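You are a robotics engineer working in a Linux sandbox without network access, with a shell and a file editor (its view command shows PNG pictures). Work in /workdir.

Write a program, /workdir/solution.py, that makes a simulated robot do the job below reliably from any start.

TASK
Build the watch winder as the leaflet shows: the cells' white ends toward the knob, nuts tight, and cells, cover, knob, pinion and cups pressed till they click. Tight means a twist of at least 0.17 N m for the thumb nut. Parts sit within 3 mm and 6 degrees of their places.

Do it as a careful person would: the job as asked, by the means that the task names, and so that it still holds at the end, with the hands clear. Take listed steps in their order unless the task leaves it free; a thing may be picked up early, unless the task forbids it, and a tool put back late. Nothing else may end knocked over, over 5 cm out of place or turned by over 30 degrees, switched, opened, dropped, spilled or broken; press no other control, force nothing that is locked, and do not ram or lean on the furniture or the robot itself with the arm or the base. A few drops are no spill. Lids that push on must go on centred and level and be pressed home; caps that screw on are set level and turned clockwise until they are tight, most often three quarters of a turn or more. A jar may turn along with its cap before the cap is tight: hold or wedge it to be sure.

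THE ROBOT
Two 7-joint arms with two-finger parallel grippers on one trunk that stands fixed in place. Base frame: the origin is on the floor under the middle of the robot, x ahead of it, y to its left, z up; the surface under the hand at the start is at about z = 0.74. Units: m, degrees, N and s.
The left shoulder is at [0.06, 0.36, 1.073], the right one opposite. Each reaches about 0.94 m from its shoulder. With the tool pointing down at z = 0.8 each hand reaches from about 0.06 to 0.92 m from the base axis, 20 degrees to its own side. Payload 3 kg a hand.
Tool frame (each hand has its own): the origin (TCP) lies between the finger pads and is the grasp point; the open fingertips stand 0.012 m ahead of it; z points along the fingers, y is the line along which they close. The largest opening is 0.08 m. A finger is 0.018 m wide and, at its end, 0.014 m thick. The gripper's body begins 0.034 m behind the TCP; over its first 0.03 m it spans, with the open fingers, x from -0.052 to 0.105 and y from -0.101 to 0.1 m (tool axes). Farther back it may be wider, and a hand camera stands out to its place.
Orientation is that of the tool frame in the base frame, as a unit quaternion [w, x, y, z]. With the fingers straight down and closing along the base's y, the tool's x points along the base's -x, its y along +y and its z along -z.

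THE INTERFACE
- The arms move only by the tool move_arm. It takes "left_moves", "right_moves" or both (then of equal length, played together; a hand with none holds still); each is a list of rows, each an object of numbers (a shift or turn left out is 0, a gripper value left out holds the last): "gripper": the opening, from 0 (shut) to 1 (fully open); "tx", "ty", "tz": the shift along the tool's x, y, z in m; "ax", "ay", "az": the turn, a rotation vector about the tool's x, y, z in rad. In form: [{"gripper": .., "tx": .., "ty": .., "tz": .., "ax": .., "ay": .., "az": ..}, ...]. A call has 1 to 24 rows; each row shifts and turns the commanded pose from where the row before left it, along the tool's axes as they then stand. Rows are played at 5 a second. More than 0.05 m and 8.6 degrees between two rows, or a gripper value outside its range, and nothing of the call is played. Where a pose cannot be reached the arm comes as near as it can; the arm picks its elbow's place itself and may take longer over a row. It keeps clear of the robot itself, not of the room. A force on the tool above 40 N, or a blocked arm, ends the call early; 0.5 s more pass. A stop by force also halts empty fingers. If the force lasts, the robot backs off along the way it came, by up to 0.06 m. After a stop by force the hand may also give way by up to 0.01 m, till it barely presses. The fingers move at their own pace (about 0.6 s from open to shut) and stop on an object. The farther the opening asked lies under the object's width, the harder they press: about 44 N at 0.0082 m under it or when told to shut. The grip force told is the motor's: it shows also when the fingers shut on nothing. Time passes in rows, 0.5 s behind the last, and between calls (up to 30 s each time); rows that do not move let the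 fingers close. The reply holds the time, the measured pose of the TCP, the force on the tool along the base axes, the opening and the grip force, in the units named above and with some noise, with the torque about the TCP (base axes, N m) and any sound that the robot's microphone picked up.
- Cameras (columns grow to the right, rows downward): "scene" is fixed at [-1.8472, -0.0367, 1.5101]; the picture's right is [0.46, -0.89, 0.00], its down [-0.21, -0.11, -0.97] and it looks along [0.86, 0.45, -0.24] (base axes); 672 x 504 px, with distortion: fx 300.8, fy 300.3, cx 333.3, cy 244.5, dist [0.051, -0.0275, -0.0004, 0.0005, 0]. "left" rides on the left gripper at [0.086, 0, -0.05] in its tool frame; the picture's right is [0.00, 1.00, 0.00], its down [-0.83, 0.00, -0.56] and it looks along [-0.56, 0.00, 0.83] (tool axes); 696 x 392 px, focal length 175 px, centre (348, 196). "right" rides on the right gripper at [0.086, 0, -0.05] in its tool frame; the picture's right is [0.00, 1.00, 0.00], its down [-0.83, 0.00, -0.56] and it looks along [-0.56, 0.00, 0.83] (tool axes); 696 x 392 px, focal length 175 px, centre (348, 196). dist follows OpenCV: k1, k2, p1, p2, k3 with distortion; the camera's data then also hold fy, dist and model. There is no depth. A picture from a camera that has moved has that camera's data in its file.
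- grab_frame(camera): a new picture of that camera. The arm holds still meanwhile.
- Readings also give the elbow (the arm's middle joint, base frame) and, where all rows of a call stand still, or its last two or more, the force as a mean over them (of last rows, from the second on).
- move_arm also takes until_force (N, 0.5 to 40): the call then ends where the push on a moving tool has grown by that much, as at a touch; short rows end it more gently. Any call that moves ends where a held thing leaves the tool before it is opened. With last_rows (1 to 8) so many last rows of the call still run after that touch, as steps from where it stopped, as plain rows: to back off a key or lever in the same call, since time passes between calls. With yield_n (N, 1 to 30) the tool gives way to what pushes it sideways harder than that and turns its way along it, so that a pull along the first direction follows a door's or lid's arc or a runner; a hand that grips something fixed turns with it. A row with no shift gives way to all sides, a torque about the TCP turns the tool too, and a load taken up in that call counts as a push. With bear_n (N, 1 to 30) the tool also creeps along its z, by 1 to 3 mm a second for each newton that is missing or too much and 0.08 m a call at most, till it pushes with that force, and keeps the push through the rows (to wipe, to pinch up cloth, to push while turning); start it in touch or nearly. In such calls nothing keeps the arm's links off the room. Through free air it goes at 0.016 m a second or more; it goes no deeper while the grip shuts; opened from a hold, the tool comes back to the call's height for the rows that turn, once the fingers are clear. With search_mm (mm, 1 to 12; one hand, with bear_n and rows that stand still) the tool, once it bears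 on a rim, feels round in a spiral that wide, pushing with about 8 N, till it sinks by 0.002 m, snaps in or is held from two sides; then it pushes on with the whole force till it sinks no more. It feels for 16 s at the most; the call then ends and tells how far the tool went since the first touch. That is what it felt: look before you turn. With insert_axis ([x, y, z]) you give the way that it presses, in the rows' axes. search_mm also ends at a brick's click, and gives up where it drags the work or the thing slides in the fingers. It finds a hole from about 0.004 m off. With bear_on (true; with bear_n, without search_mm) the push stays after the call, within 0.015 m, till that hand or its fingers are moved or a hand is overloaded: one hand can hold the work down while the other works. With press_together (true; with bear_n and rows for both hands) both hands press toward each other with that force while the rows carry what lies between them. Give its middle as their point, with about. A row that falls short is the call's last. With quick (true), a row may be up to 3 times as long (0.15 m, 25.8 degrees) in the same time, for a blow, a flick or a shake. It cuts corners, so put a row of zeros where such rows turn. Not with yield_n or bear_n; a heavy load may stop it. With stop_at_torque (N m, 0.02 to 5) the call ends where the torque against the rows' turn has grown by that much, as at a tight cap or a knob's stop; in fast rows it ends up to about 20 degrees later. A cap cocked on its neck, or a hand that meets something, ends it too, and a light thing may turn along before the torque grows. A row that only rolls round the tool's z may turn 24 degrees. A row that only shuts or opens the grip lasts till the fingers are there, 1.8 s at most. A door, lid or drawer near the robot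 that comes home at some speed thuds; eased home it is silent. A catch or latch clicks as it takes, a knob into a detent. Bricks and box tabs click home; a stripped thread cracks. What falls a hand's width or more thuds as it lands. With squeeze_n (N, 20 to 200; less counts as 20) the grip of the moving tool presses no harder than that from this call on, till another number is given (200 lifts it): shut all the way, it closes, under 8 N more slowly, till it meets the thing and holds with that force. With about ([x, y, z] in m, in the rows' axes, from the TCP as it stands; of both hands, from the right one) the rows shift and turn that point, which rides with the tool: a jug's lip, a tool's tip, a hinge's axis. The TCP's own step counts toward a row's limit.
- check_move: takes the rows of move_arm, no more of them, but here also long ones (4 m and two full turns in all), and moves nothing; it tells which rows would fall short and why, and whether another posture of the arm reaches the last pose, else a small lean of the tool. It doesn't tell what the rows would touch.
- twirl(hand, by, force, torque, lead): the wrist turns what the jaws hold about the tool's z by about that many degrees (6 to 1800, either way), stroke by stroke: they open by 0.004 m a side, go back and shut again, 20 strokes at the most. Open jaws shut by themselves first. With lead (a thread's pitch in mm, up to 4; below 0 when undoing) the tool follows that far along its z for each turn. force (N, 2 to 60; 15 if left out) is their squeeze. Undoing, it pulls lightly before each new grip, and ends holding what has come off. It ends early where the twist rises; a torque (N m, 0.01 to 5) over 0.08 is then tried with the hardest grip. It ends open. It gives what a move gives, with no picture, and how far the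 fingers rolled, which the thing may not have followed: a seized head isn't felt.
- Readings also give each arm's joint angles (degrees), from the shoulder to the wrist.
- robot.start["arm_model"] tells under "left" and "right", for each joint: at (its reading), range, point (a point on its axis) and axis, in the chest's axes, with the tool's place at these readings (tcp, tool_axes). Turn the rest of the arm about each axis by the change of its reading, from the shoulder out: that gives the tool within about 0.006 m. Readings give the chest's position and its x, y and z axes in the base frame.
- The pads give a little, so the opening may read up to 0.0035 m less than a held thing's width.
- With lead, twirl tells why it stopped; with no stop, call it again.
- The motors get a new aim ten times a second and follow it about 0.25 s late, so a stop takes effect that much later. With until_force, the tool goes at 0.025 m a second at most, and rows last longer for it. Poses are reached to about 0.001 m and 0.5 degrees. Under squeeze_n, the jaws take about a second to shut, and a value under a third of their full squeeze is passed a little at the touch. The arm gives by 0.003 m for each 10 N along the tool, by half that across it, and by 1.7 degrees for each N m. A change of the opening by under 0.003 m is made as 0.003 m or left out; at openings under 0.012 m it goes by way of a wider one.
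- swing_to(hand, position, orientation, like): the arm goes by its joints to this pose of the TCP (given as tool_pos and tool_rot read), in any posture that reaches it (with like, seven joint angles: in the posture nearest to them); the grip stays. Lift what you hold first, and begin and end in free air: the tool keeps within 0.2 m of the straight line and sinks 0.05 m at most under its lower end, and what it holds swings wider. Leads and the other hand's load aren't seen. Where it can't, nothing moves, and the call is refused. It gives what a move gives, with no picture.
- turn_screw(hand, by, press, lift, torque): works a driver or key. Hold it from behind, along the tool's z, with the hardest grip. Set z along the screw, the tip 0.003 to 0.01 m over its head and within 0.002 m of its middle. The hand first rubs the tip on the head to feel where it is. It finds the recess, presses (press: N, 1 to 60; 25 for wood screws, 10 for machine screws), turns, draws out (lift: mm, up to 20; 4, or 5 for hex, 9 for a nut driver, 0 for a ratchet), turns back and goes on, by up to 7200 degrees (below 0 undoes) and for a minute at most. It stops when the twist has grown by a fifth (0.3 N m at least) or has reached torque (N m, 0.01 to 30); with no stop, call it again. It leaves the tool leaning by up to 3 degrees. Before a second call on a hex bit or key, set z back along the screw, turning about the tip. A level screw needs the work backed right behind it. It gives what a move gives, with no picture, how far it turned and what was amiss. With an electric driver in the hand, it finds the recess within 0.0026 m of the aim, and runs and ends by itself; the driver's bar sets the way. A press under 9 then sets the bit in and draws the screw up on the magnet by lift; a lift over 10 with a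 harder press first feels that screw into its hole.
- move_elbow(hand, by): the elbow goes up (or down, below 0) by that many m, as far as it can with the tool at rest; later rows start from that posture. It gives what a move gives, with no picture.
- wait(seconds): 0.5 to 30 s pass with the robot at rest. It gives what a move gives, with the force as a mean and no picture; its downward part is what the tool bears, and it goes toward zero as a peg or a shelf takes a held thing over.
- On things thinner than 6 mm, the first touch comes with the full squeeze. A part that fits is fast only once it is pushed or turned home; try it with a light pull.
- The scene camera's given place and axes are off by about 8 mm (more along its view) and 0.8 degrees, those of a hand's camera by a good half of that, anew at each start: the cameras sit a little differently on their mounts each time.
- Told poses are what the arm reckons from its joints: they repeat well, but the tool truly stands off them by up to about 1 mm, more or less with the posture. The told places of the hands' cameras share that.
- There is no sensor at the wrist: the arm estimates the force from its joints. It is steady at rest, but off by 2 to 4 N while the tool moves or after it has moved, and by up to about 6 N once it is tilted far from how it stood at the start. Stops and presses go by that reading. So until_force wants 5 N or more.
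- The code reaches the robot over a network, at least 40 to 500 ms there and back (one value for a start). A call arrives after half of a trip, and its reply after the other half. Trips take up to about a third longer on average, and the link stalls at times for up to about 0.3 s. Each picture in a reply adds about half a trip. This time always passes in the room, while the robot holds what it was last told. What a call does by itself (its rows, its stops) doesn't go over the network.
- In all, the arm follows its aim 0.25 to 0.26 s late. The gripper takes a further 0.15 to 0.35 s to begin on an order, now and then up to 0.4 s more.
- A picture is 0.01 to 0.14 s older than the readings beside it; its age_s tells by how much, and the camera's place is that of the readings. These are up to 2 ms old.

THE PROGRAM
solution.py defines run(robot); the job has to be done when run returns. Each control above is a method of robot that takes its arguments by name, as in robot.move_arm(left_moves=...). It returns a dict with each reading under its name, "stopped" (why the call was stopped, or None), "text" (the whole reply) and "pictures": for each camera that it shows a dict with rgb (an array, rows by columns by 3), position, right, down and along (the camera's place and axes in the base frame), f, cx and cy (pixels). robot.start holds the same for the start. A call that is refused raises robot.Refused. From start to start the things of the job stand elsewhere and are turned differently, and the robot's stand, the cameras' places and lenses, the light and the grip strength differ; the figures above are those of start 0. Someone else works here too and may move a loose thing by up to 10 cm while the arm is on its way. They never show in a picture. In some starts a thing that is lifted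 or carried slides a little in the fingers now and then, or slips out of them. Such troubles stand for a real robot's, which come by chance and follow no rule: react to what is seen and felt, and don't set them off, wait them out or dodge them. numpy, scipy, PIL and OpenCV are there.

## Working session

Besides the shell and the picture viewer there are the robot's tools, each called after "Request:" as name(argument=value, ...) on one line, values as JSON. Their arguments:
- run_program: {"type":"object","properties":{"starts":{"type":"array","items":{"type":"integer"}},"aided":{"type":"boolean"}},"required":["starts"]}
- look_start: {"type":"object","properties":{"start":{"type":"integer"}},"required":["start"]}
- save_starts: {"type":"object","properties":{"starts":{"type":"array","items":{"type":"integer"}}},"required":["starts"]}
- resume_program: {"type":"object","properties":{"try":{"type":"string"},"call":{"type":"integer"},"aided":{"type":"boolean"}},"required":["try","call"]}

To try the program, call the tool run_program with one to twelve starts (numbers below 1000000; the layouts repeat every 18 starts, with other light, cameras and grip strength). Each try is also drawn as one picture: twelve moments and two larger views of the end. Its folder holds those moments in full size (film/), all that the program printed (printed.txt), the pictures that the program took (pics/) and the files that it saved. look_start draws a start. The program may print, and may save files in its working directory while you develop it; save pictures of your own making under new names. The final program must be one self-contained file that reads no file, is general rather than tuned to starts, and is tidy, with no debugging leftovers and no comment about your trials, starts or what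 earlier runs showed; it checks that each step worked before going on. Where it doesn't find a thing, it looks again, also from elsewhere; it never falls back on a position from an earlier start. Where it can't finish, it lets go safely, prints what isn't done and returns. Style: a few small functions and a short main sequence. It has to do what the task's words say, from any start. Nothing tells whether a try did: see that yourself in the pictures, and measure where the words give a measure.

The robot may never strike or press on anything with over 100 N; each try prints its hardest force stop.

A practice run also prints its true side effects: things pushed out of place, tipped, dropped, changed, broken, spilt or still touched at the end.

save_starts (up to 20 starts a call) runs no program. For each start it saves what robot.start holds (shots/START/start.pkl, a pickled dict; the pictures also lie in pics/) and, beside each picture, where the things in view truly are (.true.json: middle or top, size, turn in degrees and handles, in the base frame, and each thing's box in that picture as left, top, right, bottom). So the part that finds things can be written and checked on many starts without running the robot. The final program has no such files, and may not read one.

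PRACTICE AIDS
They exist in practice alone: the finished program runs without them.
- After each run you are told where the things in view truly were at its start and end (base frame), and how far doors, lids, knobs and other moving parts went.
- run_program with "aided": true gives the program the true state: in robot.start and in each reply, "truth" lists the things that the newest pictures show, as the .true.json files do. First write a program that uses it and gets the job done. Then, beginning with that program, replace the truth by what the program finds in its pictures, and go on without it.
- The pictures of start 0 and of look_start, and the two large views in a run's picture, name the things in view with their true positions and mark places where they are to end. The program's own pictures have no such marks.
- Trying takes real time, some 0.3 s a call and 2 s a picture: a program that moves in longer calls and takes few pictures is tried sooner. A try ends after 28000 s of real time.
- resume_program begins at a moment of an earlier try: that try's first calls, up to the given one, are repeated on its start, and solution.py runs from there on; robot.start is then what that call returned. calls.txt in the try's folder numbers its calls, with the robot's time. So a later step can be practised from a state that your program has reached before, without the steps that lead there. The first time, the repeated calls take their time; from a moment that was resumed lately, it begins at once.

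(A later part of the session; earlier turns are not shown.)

View /workdir/pics/a.png

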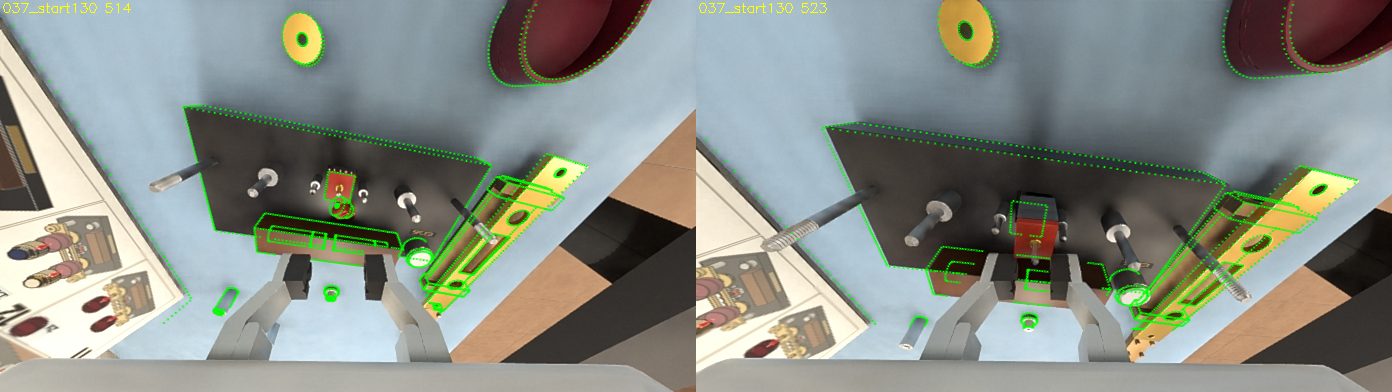

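```bash
cd /workdir; wc -l src/*.py; cat dev/build.sh
```

```text
  146 src/a_geometry.py
  201 src/b_parts.py
  130 src/c_edges.py
  154 src/c_search.py
   84 src/c_tumble.py
  140 src/d_arm.py
  257 src/e_bench.py
  233 src/f_plans.py
  324 src/g_steps.py
 1669 total
#!/bin/sh
# build.sh [extra files]: solution.py = src + extras
cd /workdir && cat src/*.py "$@" > solution.py && python3 -c "import ast;ast.parse(open('/workdir/solution.py').read())" && wc -l solution.py
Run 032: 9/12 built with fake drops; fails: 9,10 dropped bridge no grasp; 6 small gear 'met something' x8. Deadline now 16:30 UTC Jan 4
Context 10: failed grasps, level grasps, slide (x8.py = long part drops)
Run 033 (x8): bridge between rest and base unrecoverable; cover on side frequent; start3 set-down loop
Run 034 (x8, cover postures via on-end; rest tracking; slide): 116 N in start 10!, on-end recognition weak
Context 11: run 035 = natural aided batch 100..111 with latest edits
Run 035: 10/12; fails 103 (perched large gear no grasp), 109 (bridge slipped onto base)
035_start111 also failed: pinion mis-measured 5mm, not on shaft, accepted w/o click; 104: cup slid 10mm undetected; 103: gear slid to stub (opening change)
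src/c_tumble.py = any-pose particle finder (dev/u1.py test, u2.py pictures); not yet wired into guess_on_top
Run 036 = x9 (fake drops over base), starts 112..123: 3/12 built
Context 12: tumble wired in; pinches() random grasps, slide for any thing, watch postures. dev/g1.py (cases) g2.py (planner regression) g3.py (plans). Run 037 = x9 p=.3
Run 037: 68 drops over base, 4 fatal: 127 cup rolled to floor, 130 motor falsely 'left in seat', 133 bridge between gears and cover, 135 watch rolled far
```

```bash
cd /workdir; cat src/f_plans.py
```

```text
# ---------------------------------------------------------------- choosing grasps and places

LEANS = (-35, 52)  # as far as the hand can lean either way with the fingertips at the table
DRAGGED = (box(224, 110, 0, 40), box(20, 40, 0, 40, 0, -57))


@dataclass(eq=False)
class Grasp:
    """An arm's hold on a thing: the tool's pose in the thing's frame and the width between the pads."""

    arm: Arm
    thing: Thing
    offset: np.ndarray
    width: float
    sag: float = 9 * MM  # how far the thing may have slid down in the fingers

    @property
    def tool(self):
        return self.thing.pose @ self.offset

    @property
    def load(self):
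        return Thing(self.thing.kind, self.arm.tool @ np.linalg.inv(self.offset))


def effort(arm, tool):
    return (arm.strain(tool) ** 4).sum() + 5 * abs(tool[2, 1]) + 0.3 * (apart(arm.tool, arm.parking) < 0.02)


def leaned(place, yaw, lean, aside=0):
    """A tool moved aside along its x and leaned about its closing axis, raised so that the fingers' corners come no lower."""
    turn = np.radians(lean)
    lift = (12 * np.cos(turn) + 9 * abs(np.sin(turn)) - 12) * MM
    return raised(hand_pose(np.array(place) * MM, yaw) @ twist((aside * MM, 0, 0, 0, turn, 0)), lift)


def usable(bench, thing, holds, margin=3 * MM):
    """The grasps by these offsets and widths that are in reach and clear of all else and have not failed before, easiest first."""
    for grasp in sorted((Grasp(arm, thing, *hold) for hold in holds for arm in bench.arms), key=lambda grasp: effort(grasp.arm, grasp.tool)):
        if (grasp.width < 0.065 and not any(alike(grasp.tool, tool, 0.4) for tool in bench.failed)
                and bench.allows(grasp.arm, grasp.tool, grasp.width + 10 * MM, but=thing, margin=margin)
                and not Thing(HOUSING, grasp.tool).touches(thing, 3 * MM)):
            yield grasp


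def grasps(bench, thing, aside=0, lean=0):
    """The usual grasps of a thing, square to its sides."""
    kind = thing.kind
    offsets = [leaned((0, 0, kind.grip), yaw, lean, aside) for yaw in range(0, 360, 15 if kind.round else 90)]
    return usable(bench, thing, [(offset, kind.width(offset[:3, 1])) for offset in offsets])


def pinch(kind, offset, slack=0.6 * MM):
    """The offset centred between the sides that the pads would meet, and their distance, if they lie opposite and well on the pads."""
    points = carry(np.linalg.inv(offset), kind.wires)
    inside = 9 * MM - abs(points[:, ::2] - (0, 3 * MM)).max(1)
    met, points = points[inside > -1 * MM, 1], points[inside > 2.5 * MM]
    if len(points):
        first, second = (points[abs(points[:, 1] - side) < slack, ::2] for side in (met.min(), met.max()))
        if (np.linalg.norm(first[:, None] - second, axis=2) < 0.12 * np.ptp(met)).any() and np.ptp(met) > 8 * MM:
            return [(offset @ pose((0, (met.min() + met.max()) / 2, 0)), np.ptp(met))]
    return []


def pinches(bench, thing, utmost=1.0):
    """Any grasps that lift a thing, however it lies: the usual ones at growing leans, then random ones with ever less hold and room."""
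    kind, chance = thing.kind, np.random.default_rng(bench.surveys)
    for lean in (0, 10, -10, 20, -20, 30, -30, 42, -42, 52, -52):
        yield from (grasp for grasp in grasps(bench, thing, 0, lean) if pinch(kind, grasp.offset))
    anchor = np.linalg.inv(thing.pose) @ levelled(thing.pose @ pose((0, 0, kind.grip * MM)))
    for daring in np.sqrt(np.arange(0.02, utmost ** 2, 5e-5)):
        yaw, lean, aside, rise, roll = chance.uniform(-1, 1, 5) * (180, 52, daring * (6 + kind.size / 3 / MM), daring * 14, daring * 0.25)
        offset = anchor @ leaned((0, 0, abs(rise)), yaw, lean, aside) @ twist((0, 0, 0, roll, 0, 0))
        for grasp in usable(bench, thing, pinch(kind, offset, (0.6 + 2 * daring ** 4) * MM), (2 - 2 * daring) * MM):
            if not any(Thing(hand_shape(round(grasp.width / MM) + gap), grasp.tool).touches(thing, 0) for gap in (3, 10)):
                yield grasp


def seatings(bench, grasp, seat):
    """The turns of a grasped part at which the arm reaches its seat with the fingers across the base, easiest first."""
    tools = {turn: seat.on(bench.base.pose) @ pose(yaw=turn) @ grasp.offset for turn in range(0, 360, seat.kind.period or 15)}
    return sorted((effort(grasp.arm, tool), turn) for turn, tool in tools.items()
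                  if grasp.arm.strain(tool).max() < 1 and (seat.kind in WATCHES or abs(tool[:3, 1] @ bench.base.pose[:3, 1]) > 0.999))


def direct_grasp(bench, parts, seat):
    """The easiest upright grasp that takes one of the parts to the seat, if there is one."""
    rated = [(effort(grasp.arm, grasp.tool) + cost, grasp)
             for part in parts if not (part.kind.tilt or part.perched)
             for grasp in grasps(bench, part) for cost, _ in seatings(bench, grasp, seat)[:1]]
    return min(rated, key=lambda pair: pair[0])[1] if rated else None


def turning_grasps(bench, thing):
    """The grasps that lean toward a toppled thing's top, the widest turns first."""
    kind = thing.kind
    aside = max(3, kind.corners[:, 1].max() / MM - 26)
    leans = LEANS if kind.round or kind.long else (*LEANS, -20, 37)
    return [grasp for lean in leans for grasp in grasps(bench, thing, -aside * np.sign(lean), lean)
            if kind.round or grasp.offset[1, 2] > 0.1 or kind.period == 180 and grasp.offset[1, 2] < -0.1]


def leads_on(bench, thing, seat):
    """Whether a grasp takes the thing a step further: toward upright, or to its seat."""
    return bool(turning_grasps(bench, thing) if thing.kind.tilt else direct_grasp(bench, [thing], seat))


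def first_to_move(bench, thing, utmost):
    """The thing itself if a hand gets at it, else a neighbour that keeps the hands from it, else nothing."""
    nearest = sorted(bench.loose, key=lambda other: apart(other.pose, thing.pose))[:4]
    if any(pinches(bench.without(*nearest), thing, utmost)):
        for k, other in enumerate(nearest):
            if any(pinches(bench.without(*nearest[:k + 1]), thing, utmost)):
                return other
    return None


def free_spots(bench, thing, others):
    """Places on the table with room for the thing and the fingers, the nearest first."""
    spots = np.array(list(itertools.product(np.arange(0.3, 0.85, 0.015), np.arange(-0.55, 0.55, 0.015), [TABLE])))
    spots = spots[bench.table.holds(spots + (0, 0, 0.01), -thing.kind.size - 0.03)]
    room = cKDTree(np.vstack([carry(other.pose, other.kind.cloud)[:, :2] for other in others])).query(spots[:, :2])[0]
    for other in others:
        room[other.kind.solids[0].holds(carry(np.linalg.inv(other.pose), spots), 5 * MM)] = 0
    shortfall = np.maximum(thing.kind.corners[:, 1].max() + 0.045 - room, 0)
    order = np.argsort(np.linalg.norm(spots - thing.place, axis=1) + 30 * shortfall)
    return spots[order[shortfall[order] < 0.03]]


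def stopover(bench, grasp, seat=None, keep_clear=(), hand=None):
    """A pose on the table to which the grasp can take its thing, level or with the hand as given, and from which that can go to its seat."""
    arm, kind, cleared = grasp.arm, grasp.thing.kind, bench.without(grasp.thing)
    tipped = np.eye(4) if hand is None else hand @ np.linalg.inv(grasp.offset)
    tipped = raised(tipped, max(0, -carry(tipped, kind.corners)[:, 2].min()))
    others = [*cleared.things(), *bench.shunned, *keep_clear]
    takers = [other for other in bench.arms if not seat or reaches_over(other, seat.on(bench.base.pose)[:3, 3])]
    for spot in free_spots(bench, grasp.thing, others):
        if any(reaches_over(other, spot, 0.9) for other in takers):
            places = [pose(spot, yaw) @ tipped for yaw in range(0, 360, 30)]
            for place in sorted(places, key=lambda place: effort(arm, place @ grasp.offset))[:8]:
                moved = settled(kind, place)
                if (cleared.allows(arm, place @ grasp.offset, grasp.width + 10 * MM, limit=0.95, margin=8 * MM)
                        and not any(moved.touches(other, 15 * MM) for other in others)
                        and (not (seat or moved.kind.tall) or leads_on(cleared, moved, seat))):
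                    return place
    return None


def fingertips_on(bench, thing):
    """Touches of the fingertips on a thing's top: set apart on a long one, shut on any other."""
    kind, level = thing.kind, np.linalg.inv(thing.pose) @ levelled(thing.pose)
    top = kind.corners[kind.corners[:, 2] > kind.height - MM].mean(0) / MM + (0, 0, 12)
    return [Grasp(arm, thing, level @ leaned(top, yaw + kind.tilt / 2 * kind.long, lean, aside), 0.052 * kind.long)
            for lean in (0, 20, -20, 35, -35) for aside in (0, 5, -5) for arm in bench.arms for yaw in range(90, 450, 180 if kind.long else 30)]


def slide_route(bench, thing, gain):
    """A touch on a thing's top, and the ends of the straight slide that wins it the most room and at least the gain."""
    kind, others = thing.kind, bench.things(but=thing)
    room = cKDTree(np.vstack([carry(other.pose, other.kind.cloud)[:, :2] for other in others]))
    touches = [touch for touch in fingertips_on(bench, thing) if bench.allows(touch.arm, touch.tool, touch.width, thing, margin=MM)]
    ways = np.insert(circle(2), 2, 0, 1)[slice(6, None, 12) if kind.tilt % 180 else slice(None)]
    best = room.query(thing.place[:2])[0] + gain, None, None
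    for turn, way in itertools.product((0, 6, -6) if kind.long else (0,), ways):
        free, steps = touches, []
        for length in np.arange(0.015, 0.3, 0.015):
            steps.append(levelled(thing.pose) @ pose(yaw=turn) @ pose(way * length) @ np.linalg.inv(levelled(thing.pose)))
            moved = Thing(kind, steps[-1] @ thing.pose)
            free = [touch for touch in free if bench.allows(touch.arm, steps[-1] @ touch.tool, touch.width, thing, margin=MM)]
            if not (free and bench.table.holds(moved.place + (0, 0, 0.01), -0.05)) or any(moved.touches(other, -1.5 * MM) for other in others):
                break
            rating = min(room.query(moved.place[:2])[0], 0.11 if kind.long else 0.06) - 0.04 * length - 3 * MM * bool(turn)
            if length > 0.02 and rating > best[0]:
                best = rating, free[0], (steps[0], steps[-1])
    return best[1:]


def turnover(bench, grasp):
    """A pose on the table at which the hand leans as far as it can the other way, and so stands its toppled thing up."""
    return stopover(bench, grasp, hand=leaned((0, 0, 15), 0, LEANS[int(grasp.offset[2, 0] < 0)]))


def landing(bench, grasp, seat=None, keep_clear=()):
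    """A stopover; a thing that the hand cannot turn level is set down as it was taken up."""
    place = stopover(bench, grasp, seat, keep_clear)
    return stopover(bench, grasp, None, keep_clear, pose((0, 0, 15 * MM), turn=grasp.tool[:3, :3])) if place is None and grasp.thing.perched else place


def reaches_over(arm, point, limit=0.99):
    return arm.strain(hand_pose(point + (0, 0, 0.02), arm.easy_yaw(point))).max() < limit


def workable(bench, base, spare=0.0):
    """Whether a base in this pose leaves an upright hand room and reach at each seat and at the bridge."""
    places = np.array([seat.on(base)[:3, 3] for seat in SEATS])
    feet = carry(np.linalg.inv(bench.leaflet.pose), places) * (1, 1, 0)
    hands = [thing.pose @ leaned((0, 0, BRIDGE.grip), 0, 0) for thing in bench.loose if thing.kind is BRIDGE]
    return (not LEAFLET.solids[0].holds(feet, 0.077 + spare).any()
            and all(any(reaches_over(arm, place, 0.98 - spare / 0.24) for arm in bench.arms) for place in places)
            and not any(Thing(piece, hand).touches(Thing(BASE, base), 5 * MM + spare / 2)
                        for hand in hands for piece in (HOUSING, hand_shape(42))))


def base_route(bench):
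    """Poses along which to slide the base to a workable place, and the loose things that lie in that way."""
    start, others = np.array([*bench.base.place[:2], yaw_of(bench.base.pose)]), bench.things(but=bench.base)
    points = np.vstack([carry(other.pose, other.kind.cloud) for other in others])
    owners = np.repeat(np.arange(len(others)), [len(other.kind.cloud) for other in others])
    near = (np.linalg.norm(points - bench.base.place, axis=1) < 0.35) & (points[:, 2] < TABLE + 0.04)
    points, owners, best = points[near], owners[near], (np.inf, None, None)
    for change in itertools.product(np.arange(-0.15, 0.01, 0.01), np.arange(-0.1, 0.11, 0.02), range(-90, 91, 10)):
        cost = np.linalg.norm(np.multiply(change, (1, 1, 0.0015)))
        if cost < best[0]:
            route = [pose((x, y, TABLE), yaw) for x, y, yaw in np.linspace(start, start + change, 9)[1:]]
            swept = np.any([solid.holds(carry(np.linalg.inv(step), points), 8 * MM) for step in route for solid in DRAGGED], 0)
            in_way = [others[owner] for owner in set(owners[swept])]
            cost += sum(0.1 if thing in bench.loose and thing.kind is not BRIDGE else np.inf for thing in in_way)
            if cost < best[0] and workable(bench, route[-1], spare=0.012):
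                best = cost, route, in_way
    if not best[1]:
        raise Trouble("there is no room to draw the base within reach")
    return best[1:]


def base_grasp(bench, route):
    """A grasp of the base, by the motor's pocket and the front edge, that can follow the route."""
    for lean, yaw, arm in itertools.product((0, 3, -3, 6, -6), (0, 180), bench.arms):
        offset = leaned((0, -23.5, BASE.grip + 6 - 12), yaw, lean) @ pose((0, 0, -6 * MM))
        if all(bench.allows(arm, step @ offset, 0.071, but=bench.base) for step in (bench.base.pose, *route)):
            return Grasp(arm, bench.base, offset, 0.0625)
    raise Trouble("no hand gets hold of the base")
```

```bash
cd /workdir; cat src/g_steps.py
```

```text
# ---------------------------------------------------------------- taking and setting down

def approach(bench, grasp):
    """Looks at a thing twice on the way down to it; tells whether it lies as the grasp was chosen for."""
    arm, thing, chosen, views = grasp.arm, grasp.thing, grasp.tool, []
    for height in (TRAVEL, chosen[2, 3] + 55 * MM):
        bench.travel(arm, at_height(grasp.tool, height), opening=grasp.width + 10 * MM)
        views.append(arm.look())
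        update_around(bench, views[-1], thing.place)
        if not alike(chosen, grasp.tool):
            return False
    if measure(thing, views[-1:], bench.things(but=thing)) < 0.3:
        bench.loose.remove(thing)
        raise Trouble(f"the {thing.kind.name} is not where it was")
    if thing.kind in WATCHES and not turn_to_crown(thing, views):
        turn_to_crown(thing, views + look_round(bench, thing))
        bench.travel(arm, views[-1].tool, opening=grasp.width + 10 * MM)
    return alike(chosen, grasp.tool) and bench.allows(arm, grasp.tool, grasp.width + 10 * MM, but=thing, limit=1.03, margin=0)


def pick(bench, grasp):
    """Takes a thing up; tells whether it was there to be taken in that grasp."""
    arm, thing = grasp.arm, grasp.thing
    for other in bench.arms:
        other.handled = thing if other is arm else None
    if not approach(bench, grasp):
        return False
    bench.loose.remove(thing)
    bench.failed.append(grasp.tool)
    arm.sink(raised(grasp.tool, 35 * MM), grasp.tool)
    arm.settle(grasp.tool)
    arm.grip(0)
    if not max(grasp.width - 8.5 * MM, 6.5 * MM) < arm.opening < grasp.width + 2.5 * MM:
        arm.let_go()
        raise Trouble(f"the fingers did not close on the {thing.kind.name}")
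    bench.failed.pop()
    held = np.linalg.inv(grasp.offset)
    held[[0, 2], 3] = carry(np.linalg.inv(arm.tool), thing.place)[[0, 2]]
    grasp.offset, arm.grasp = np.linalg.inv(held), grasp
    arm.lift(0.02)
    check_hold(grasp, arm.look())
    return True


def set_down(bench, grasp, place):
    arm, thing, goal = grasp.arm, grasp.thing, place @ grasp.offset
    bench.travel(arm, bench.over(arm, goal))
    update_around(bench, arm.look(), place[:3, 3])
    if any(Thing(thing.kind, place).touches(other, 5 * MM) for other in bench.things()):
        raise Trouble(f"the place for the {thing.kind.name} is taken")
    arm.move(raised(goal, -0.5 * MM), step=4 * MM, until_force=6)
    if arm.tool[2, 3] > goal[2, 3] + grasp.sag:
        grasp.sag = arm.tool[2, 3] - goal[2, 3] + 3 * MM
        bench.shunned.append(Thing(thing.kind, place))
        raise Trouble(f"the {thing.kind.name} met something on its way down")
    arm.let_go()
    arm.handled = settled(thing.kind, place)
    bench.loose.append(arm.handled)


def relocate(bench, grasp, place):
    """Takes a thing up and sets it down elsewhere. One that lay awry is then looked at closely, unless it now stands on end."""
    if pick(bench, grasp):
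        set_down(bench, grasp, place)
        if (grasp.thing.kind.tilt or grasp.thing.perched) and not grasp.arm.handled.kind.tall:
            inspect(bench, [grasp.arm.handled])


def slide(bench, touch, steps):
    """Draws a thing into the open with the fingertips pressed on its top."""
    arm, thing = touch.arm, touch.thing
    if approach(bench, touch):
        bench.loose.remove(thing)
        arm.grip(touch.width)
        arm.press(touch.tool)
        arm.follow([step @ arm.tool for step in steps], step=4 * MM, bear_n=14)
        arm.lift()
        inspect(bench, [Thing(thing.kind, steps[-1] @ thing.pose), thing])


def shift(bench, thing, seat=None, keep_clear=()):
    """Moves a thing to a free place on the table; if no hand gets at it, what is in the way goes first, or it is slid out."""
    for utmost, gain in ((0.5, np.inf if thing.perched else 0.01), (1, -np.inf)):
        first = first_to_move(bench, thing, utmost)
        for grasp in itertools.islice(pinches(bench, first, utmost), 4 * bool(first)):
            place = landing(bench, grasp, seat, keep_clear) if first is thing else landing(bench, grasp, None, [first, *keep_clear])
            if place is not None:
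                return relocate(bench, grasp, place)
        touch, steps = slide_route(bench, thing, gain)
        if touch:
            return slide(bench, touch, steps)
    bench.loose.remove(thing)
    raise Trouble(f"no hand can bring the {thing.kind.name} nearer")


def stand_up(bench, thing, seat):
    """Turns a toppled thing back by about a right angle."""
    for grasp in turning_grasps(bench, thing):
        place = turnover(bench, grasp)
        if place is not None:
            return relocate(bench, grasp, place)
    return shift(bench, thing, seat)


def take(bench, seat):
    """Takes up a part in a grasp that brings it to its seat, by way of other places if need be."""
    for _ in range(12):
        parts = bench.parts(seat.kind)
        if not parts:
            raise Trouble(f"the {seat.kind.name} is not to be seen")
        part = min(parts, key=lambda part: apart(part.pose, seat.on(bench.base.pose)) - part.perched)
        grasp = not part.perched and direct_grasp(bench, parts, seat)
        if not grasp:
            (stand_up if part.kind.tilt and not part.perched else shift)(bench, part, seat)
        elif pick(bench, grasp):
            return grasp
    raise Trouble(f"the {seat.kind.name} could not be taken up")


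def drag_base(bench, route):
    """Slides the base along the route by its motor pocket and its front edge."""
    grasp = base_grasp(bench, route)
    arm = grasp.arm
    for height in (TRAVEL, TABLE + 0.07):
        bench.travel(arm, at_height(grasp.tool, height), opening=grasp.width + 8.5 * MM)
        if locate_base(bench, [arm.look()]) > 10 * MM:
            return
    arm.settle(raised(grasp.tool, 35 * MM))
    if arm.press(raised(grasp.tool, 4 * MM)) > 0 and arm.wiggle(grasp.tool) > 4 * MM:
        raise Trouble("the finger did not find the motor's pocket")
    arm.move(at_height(arm.tool, grasp.tool[2, 3]))
    arm.grip(0)
    for step in route:
        if not arm.move(step @ grasp.offset, step=8 * MM):
            break
    bench.base.pose = at_height(levelled(grasp.load.pose), TABLE)
    arm.let_go()
    bench.travel(arm, at_height(arm.tool, TRAVEL))
    locate_base(bench, [arm.look()])


def bring_base_in_reach(bench):
    for _ in range(8):
        if workable(bench, bench.base.pose):
            return
        route, in_way = base_route(bench)
        if in_way:
            shift(bench, in_way[0], keep_clear=[Thing(BASE, step) for step in route])
        else:
            drag_base(bench, route)
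    raise Trouble("the base is still out of reach")


# ---------------------------------------------------------------- fitting

def aim(bench, grasp, seat):
    """Brings a held part down over its seat, measuring the base on the way."""
    arm = grasp.arm
    for _ in range(3):
        turns = seatings(bench, grasp, seat)
        if not turns:
            break
        grasp.offset, bench.last_grasp, arm.clicked = pose(yaw=turns[0][1]) @ grasp.offset, grasp, False
        bench.travel(arm, bench.over(arm, bench.goal(grasp, seat)))
        if locate_base(bench, [arm.look()]) < 6 * MM:
            arm.sink(raised(bench.goal(grasp, seat), (seat.guide + 12) * MM))
            view = arm.look()
            if check_hold(grasp, view) < 0.15:
                raise Trouble(f"the {seat.kind.name} sits askew in the fingers")
            if locate_base(bench, [view]) < 6 * MM:
                return
    raise Trouble(f"the {seat.kind.name} does not get to its seat")


def check_hold(grasp, view):
    """Makes up for a part having slid down in the fingers; returns how well it is seen there."""
    load = grasp.load
    slides = [(0, 0, -sunk) for sunk in np.arange(4, (load.kind.height - grasp.offset[2, 3]) / MM + 11, 4)]
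    agreement = best_fit(load, [view], (), (4, 2, 1.5), (0.4, 0.4, 4, 0, 0, 0), slides)
    sunk = grasp.load.place[2] - load.place[2]
    if sunk > 1.5 * MM:
        grasp.offset = raised(grasp.offset, sunk)
    return agreement


def insert(arm, seat, goal):
    """Feels a held part onto its guide and pushes it down; a nut is left on top of its thread."""
    hung = (seat.stop + 3) * MM
    for search in (3, 4, 5):
        arm.settle(raised(goal, (seat.guide + 3) * MM))
        height = arm.press(goal)
        if height > hung:
            height = arm.wiggle(goal, search)
        if height < hung:
            break
    else:
        raise Trouble(f"the {seat.kind.name} does not go in")
    if seat.kind is not NUT and (seat.click or height > 1.5 * MM) and not arm.clicked:
        arm.press(at_height(arm.tool, goal[2, 3]), 12 if seat.kind.shiny else 24)


def press_home(arm, seat, goal):
    """Presses a part with the shut fingertips till it clicks."""
    top = at_height(goal, TABLE + (seat.place[2] + seat.click + 12) * MM)
    arm.grip(0)
    arm.settle(raised(top, 12 * MM))
    if arm.press(top) < (seat.stop + 2) * MM:
        arm.press(top, 26)
    arm.lift()
    if not arm.clicked:
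        raise Trouble(f"the {seat.kind.name} does not click")


def screw_down(arm, goal):
    """Spins a nut down in strokes over the wrist's whole range, and tightens it by the twist."""
    roll, rows = 23.9, 11
    start = hand_pose(goal[:3, 3] + (0, 0, 1.5 * MM), arm.easy_yaw(goal[:3, 3]) + roll * rows / 2)
    arm.grasp = None
    for _ in range(8):
        arm.grip(0.03)
        arm.play([{"az": -np.radians(roll)}] * max(1, round((roll * rows / 2 - arm.wrist_turn(arm.tool)) / roll)))
        arm.move(start)
        arm.settle(start)
        arm.play([{"gripper": 0}] + [{"az": np.radians(roll), "tz": roll / 360 * MM}] * rows, squeeze_n=25)
    arm.grip(0.03)
    arm.play([{"az": -np.radians(roll)}] * 5)
    stops = 0
    for _ in range(5):
        arm.settle(hand_pose(start[:3, 3], arm.easy_yaw(goal[:3, 3])))
        arm.call(arm.robot.twirl, hand=arm.name, by=720, force=60, torque=0.25, lead=1)
        stops += "torque asked" in arm.text
        if stops == 2:
            return
    raise Trouble("the thumb nut does not come tight")


def seen_in_seat(bench, arm, seat):
    """The part that the arm's camera sees in or just over a seat, if there is one."""
    part = Thing(seat.kind, raised(seat.on(bench.base.pose), seat.stop / 3 * MM))
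    if refine([part], [arm.look()], (1, 1, 3, 0, 0, 0), [bench.base, *bench.seated()], (5, 3, 2, 1.5)) > 0.3:
        return part
    return None


def confirm(bench, arm, seat):
    """Looks whether a part that has been let go lies in its seat; one that stands high counts as loose again."""
    part = seen_in_seat(bench, arm, seat)
    if not part:
        raise Trouble(f"the {seat.kind.name} is not in its seat")
    if part.place[2] > TABLE + (seat.place[2] + 3.5) * MM:
        bench.loose.append(part)
        raise Trouble(f"the {seat.kind.name} stands too high")


def left_in_seat(bench, seat):
    """Whether an earlier attempt has left a missing part in its seat; the hand stays over it."""
    grasp = bench.last_grasp
    if not (grasp and bench.missing(seat.kind)):
        return False
    bench.travel(grasp.arm, raised(bench.goal(grasp, seat), (seat.stop + 40) * MM), opening=grasp.width + 10 * MM)
    locate_base(bench, [grasp.arm.look()])
    return grasp.arm.clicked or bool(seen_in_seat(bench, grasp.arm, seat))


def fit(bench, seat):
    """Takes a part, puts it in its seat and makes it fast."""
    if not left_in_seat(bench, seat):
        grasp = take(bench, seat)
        aim(bench, grasp, seat)
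        insert(grasp.arm, seat, bench.goal(grasp, seat))
    arm, goal = bench.last_grasp.arm, bench.goal(bench.last_grasp, seat)
    if seat.kind is NUT:
        screw_down(arm, goal)
    arm.let_go()
    if not seat.click:
        confirm(bench, arm, seat)
    elif not arm.clicked:
        press_home(arm, seat, goal)
    bench.done.append(seat)
    bench.last_grasp = None


# ---------------------------------------------------------------- the job

def free_hands(bench):
    """Sets down whatever a hand still holds."""
    for arm in bench.arms:
        if arm.grasp:
            place = landing(bench, arm.grasp)
            if place is None:
                raise Trouble(f"there is no room to set the {arm.grasp.thing.kind.name} down")
            arm.lift()
            set_down(bench, arm.grasp, place)
            inspect(bench, [arm.handled])


def persist(bench, step, *arguments, attempts=8):
    """Runs a step with free hands; if it fails, again after a new look round."""
    for attempt in range(attempts):
        try:
            free_hands(bench)
            if attempt or not bench.surveys:
                survey(bench)
            return step(bench, *arguments)
        except (Trouble, ValueError, IndexError, cv2.error) as trouble:
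            print(f"Attempt {attempt + 1}: {trouble}.")
    raise Trouble("the attempts are used up")


def run(robot):
    bench = Bench(robot)
    try:
        persist(bench, bring_base_in_reach)
        for seat in SEATS:
            persist(bench, fit, seat)
        print("The watch winder is built.")
    except Trouble as trouble:
        print(f"Stopped: {trouble}. Not fitted: {', '.join(seat.kind.name for seat in SEATS[len(bench.done):])}.")
    try:
        persist(bench, Bench.park, attempts=3)
    except Trouble:
        print("The arms are not parked.")
```

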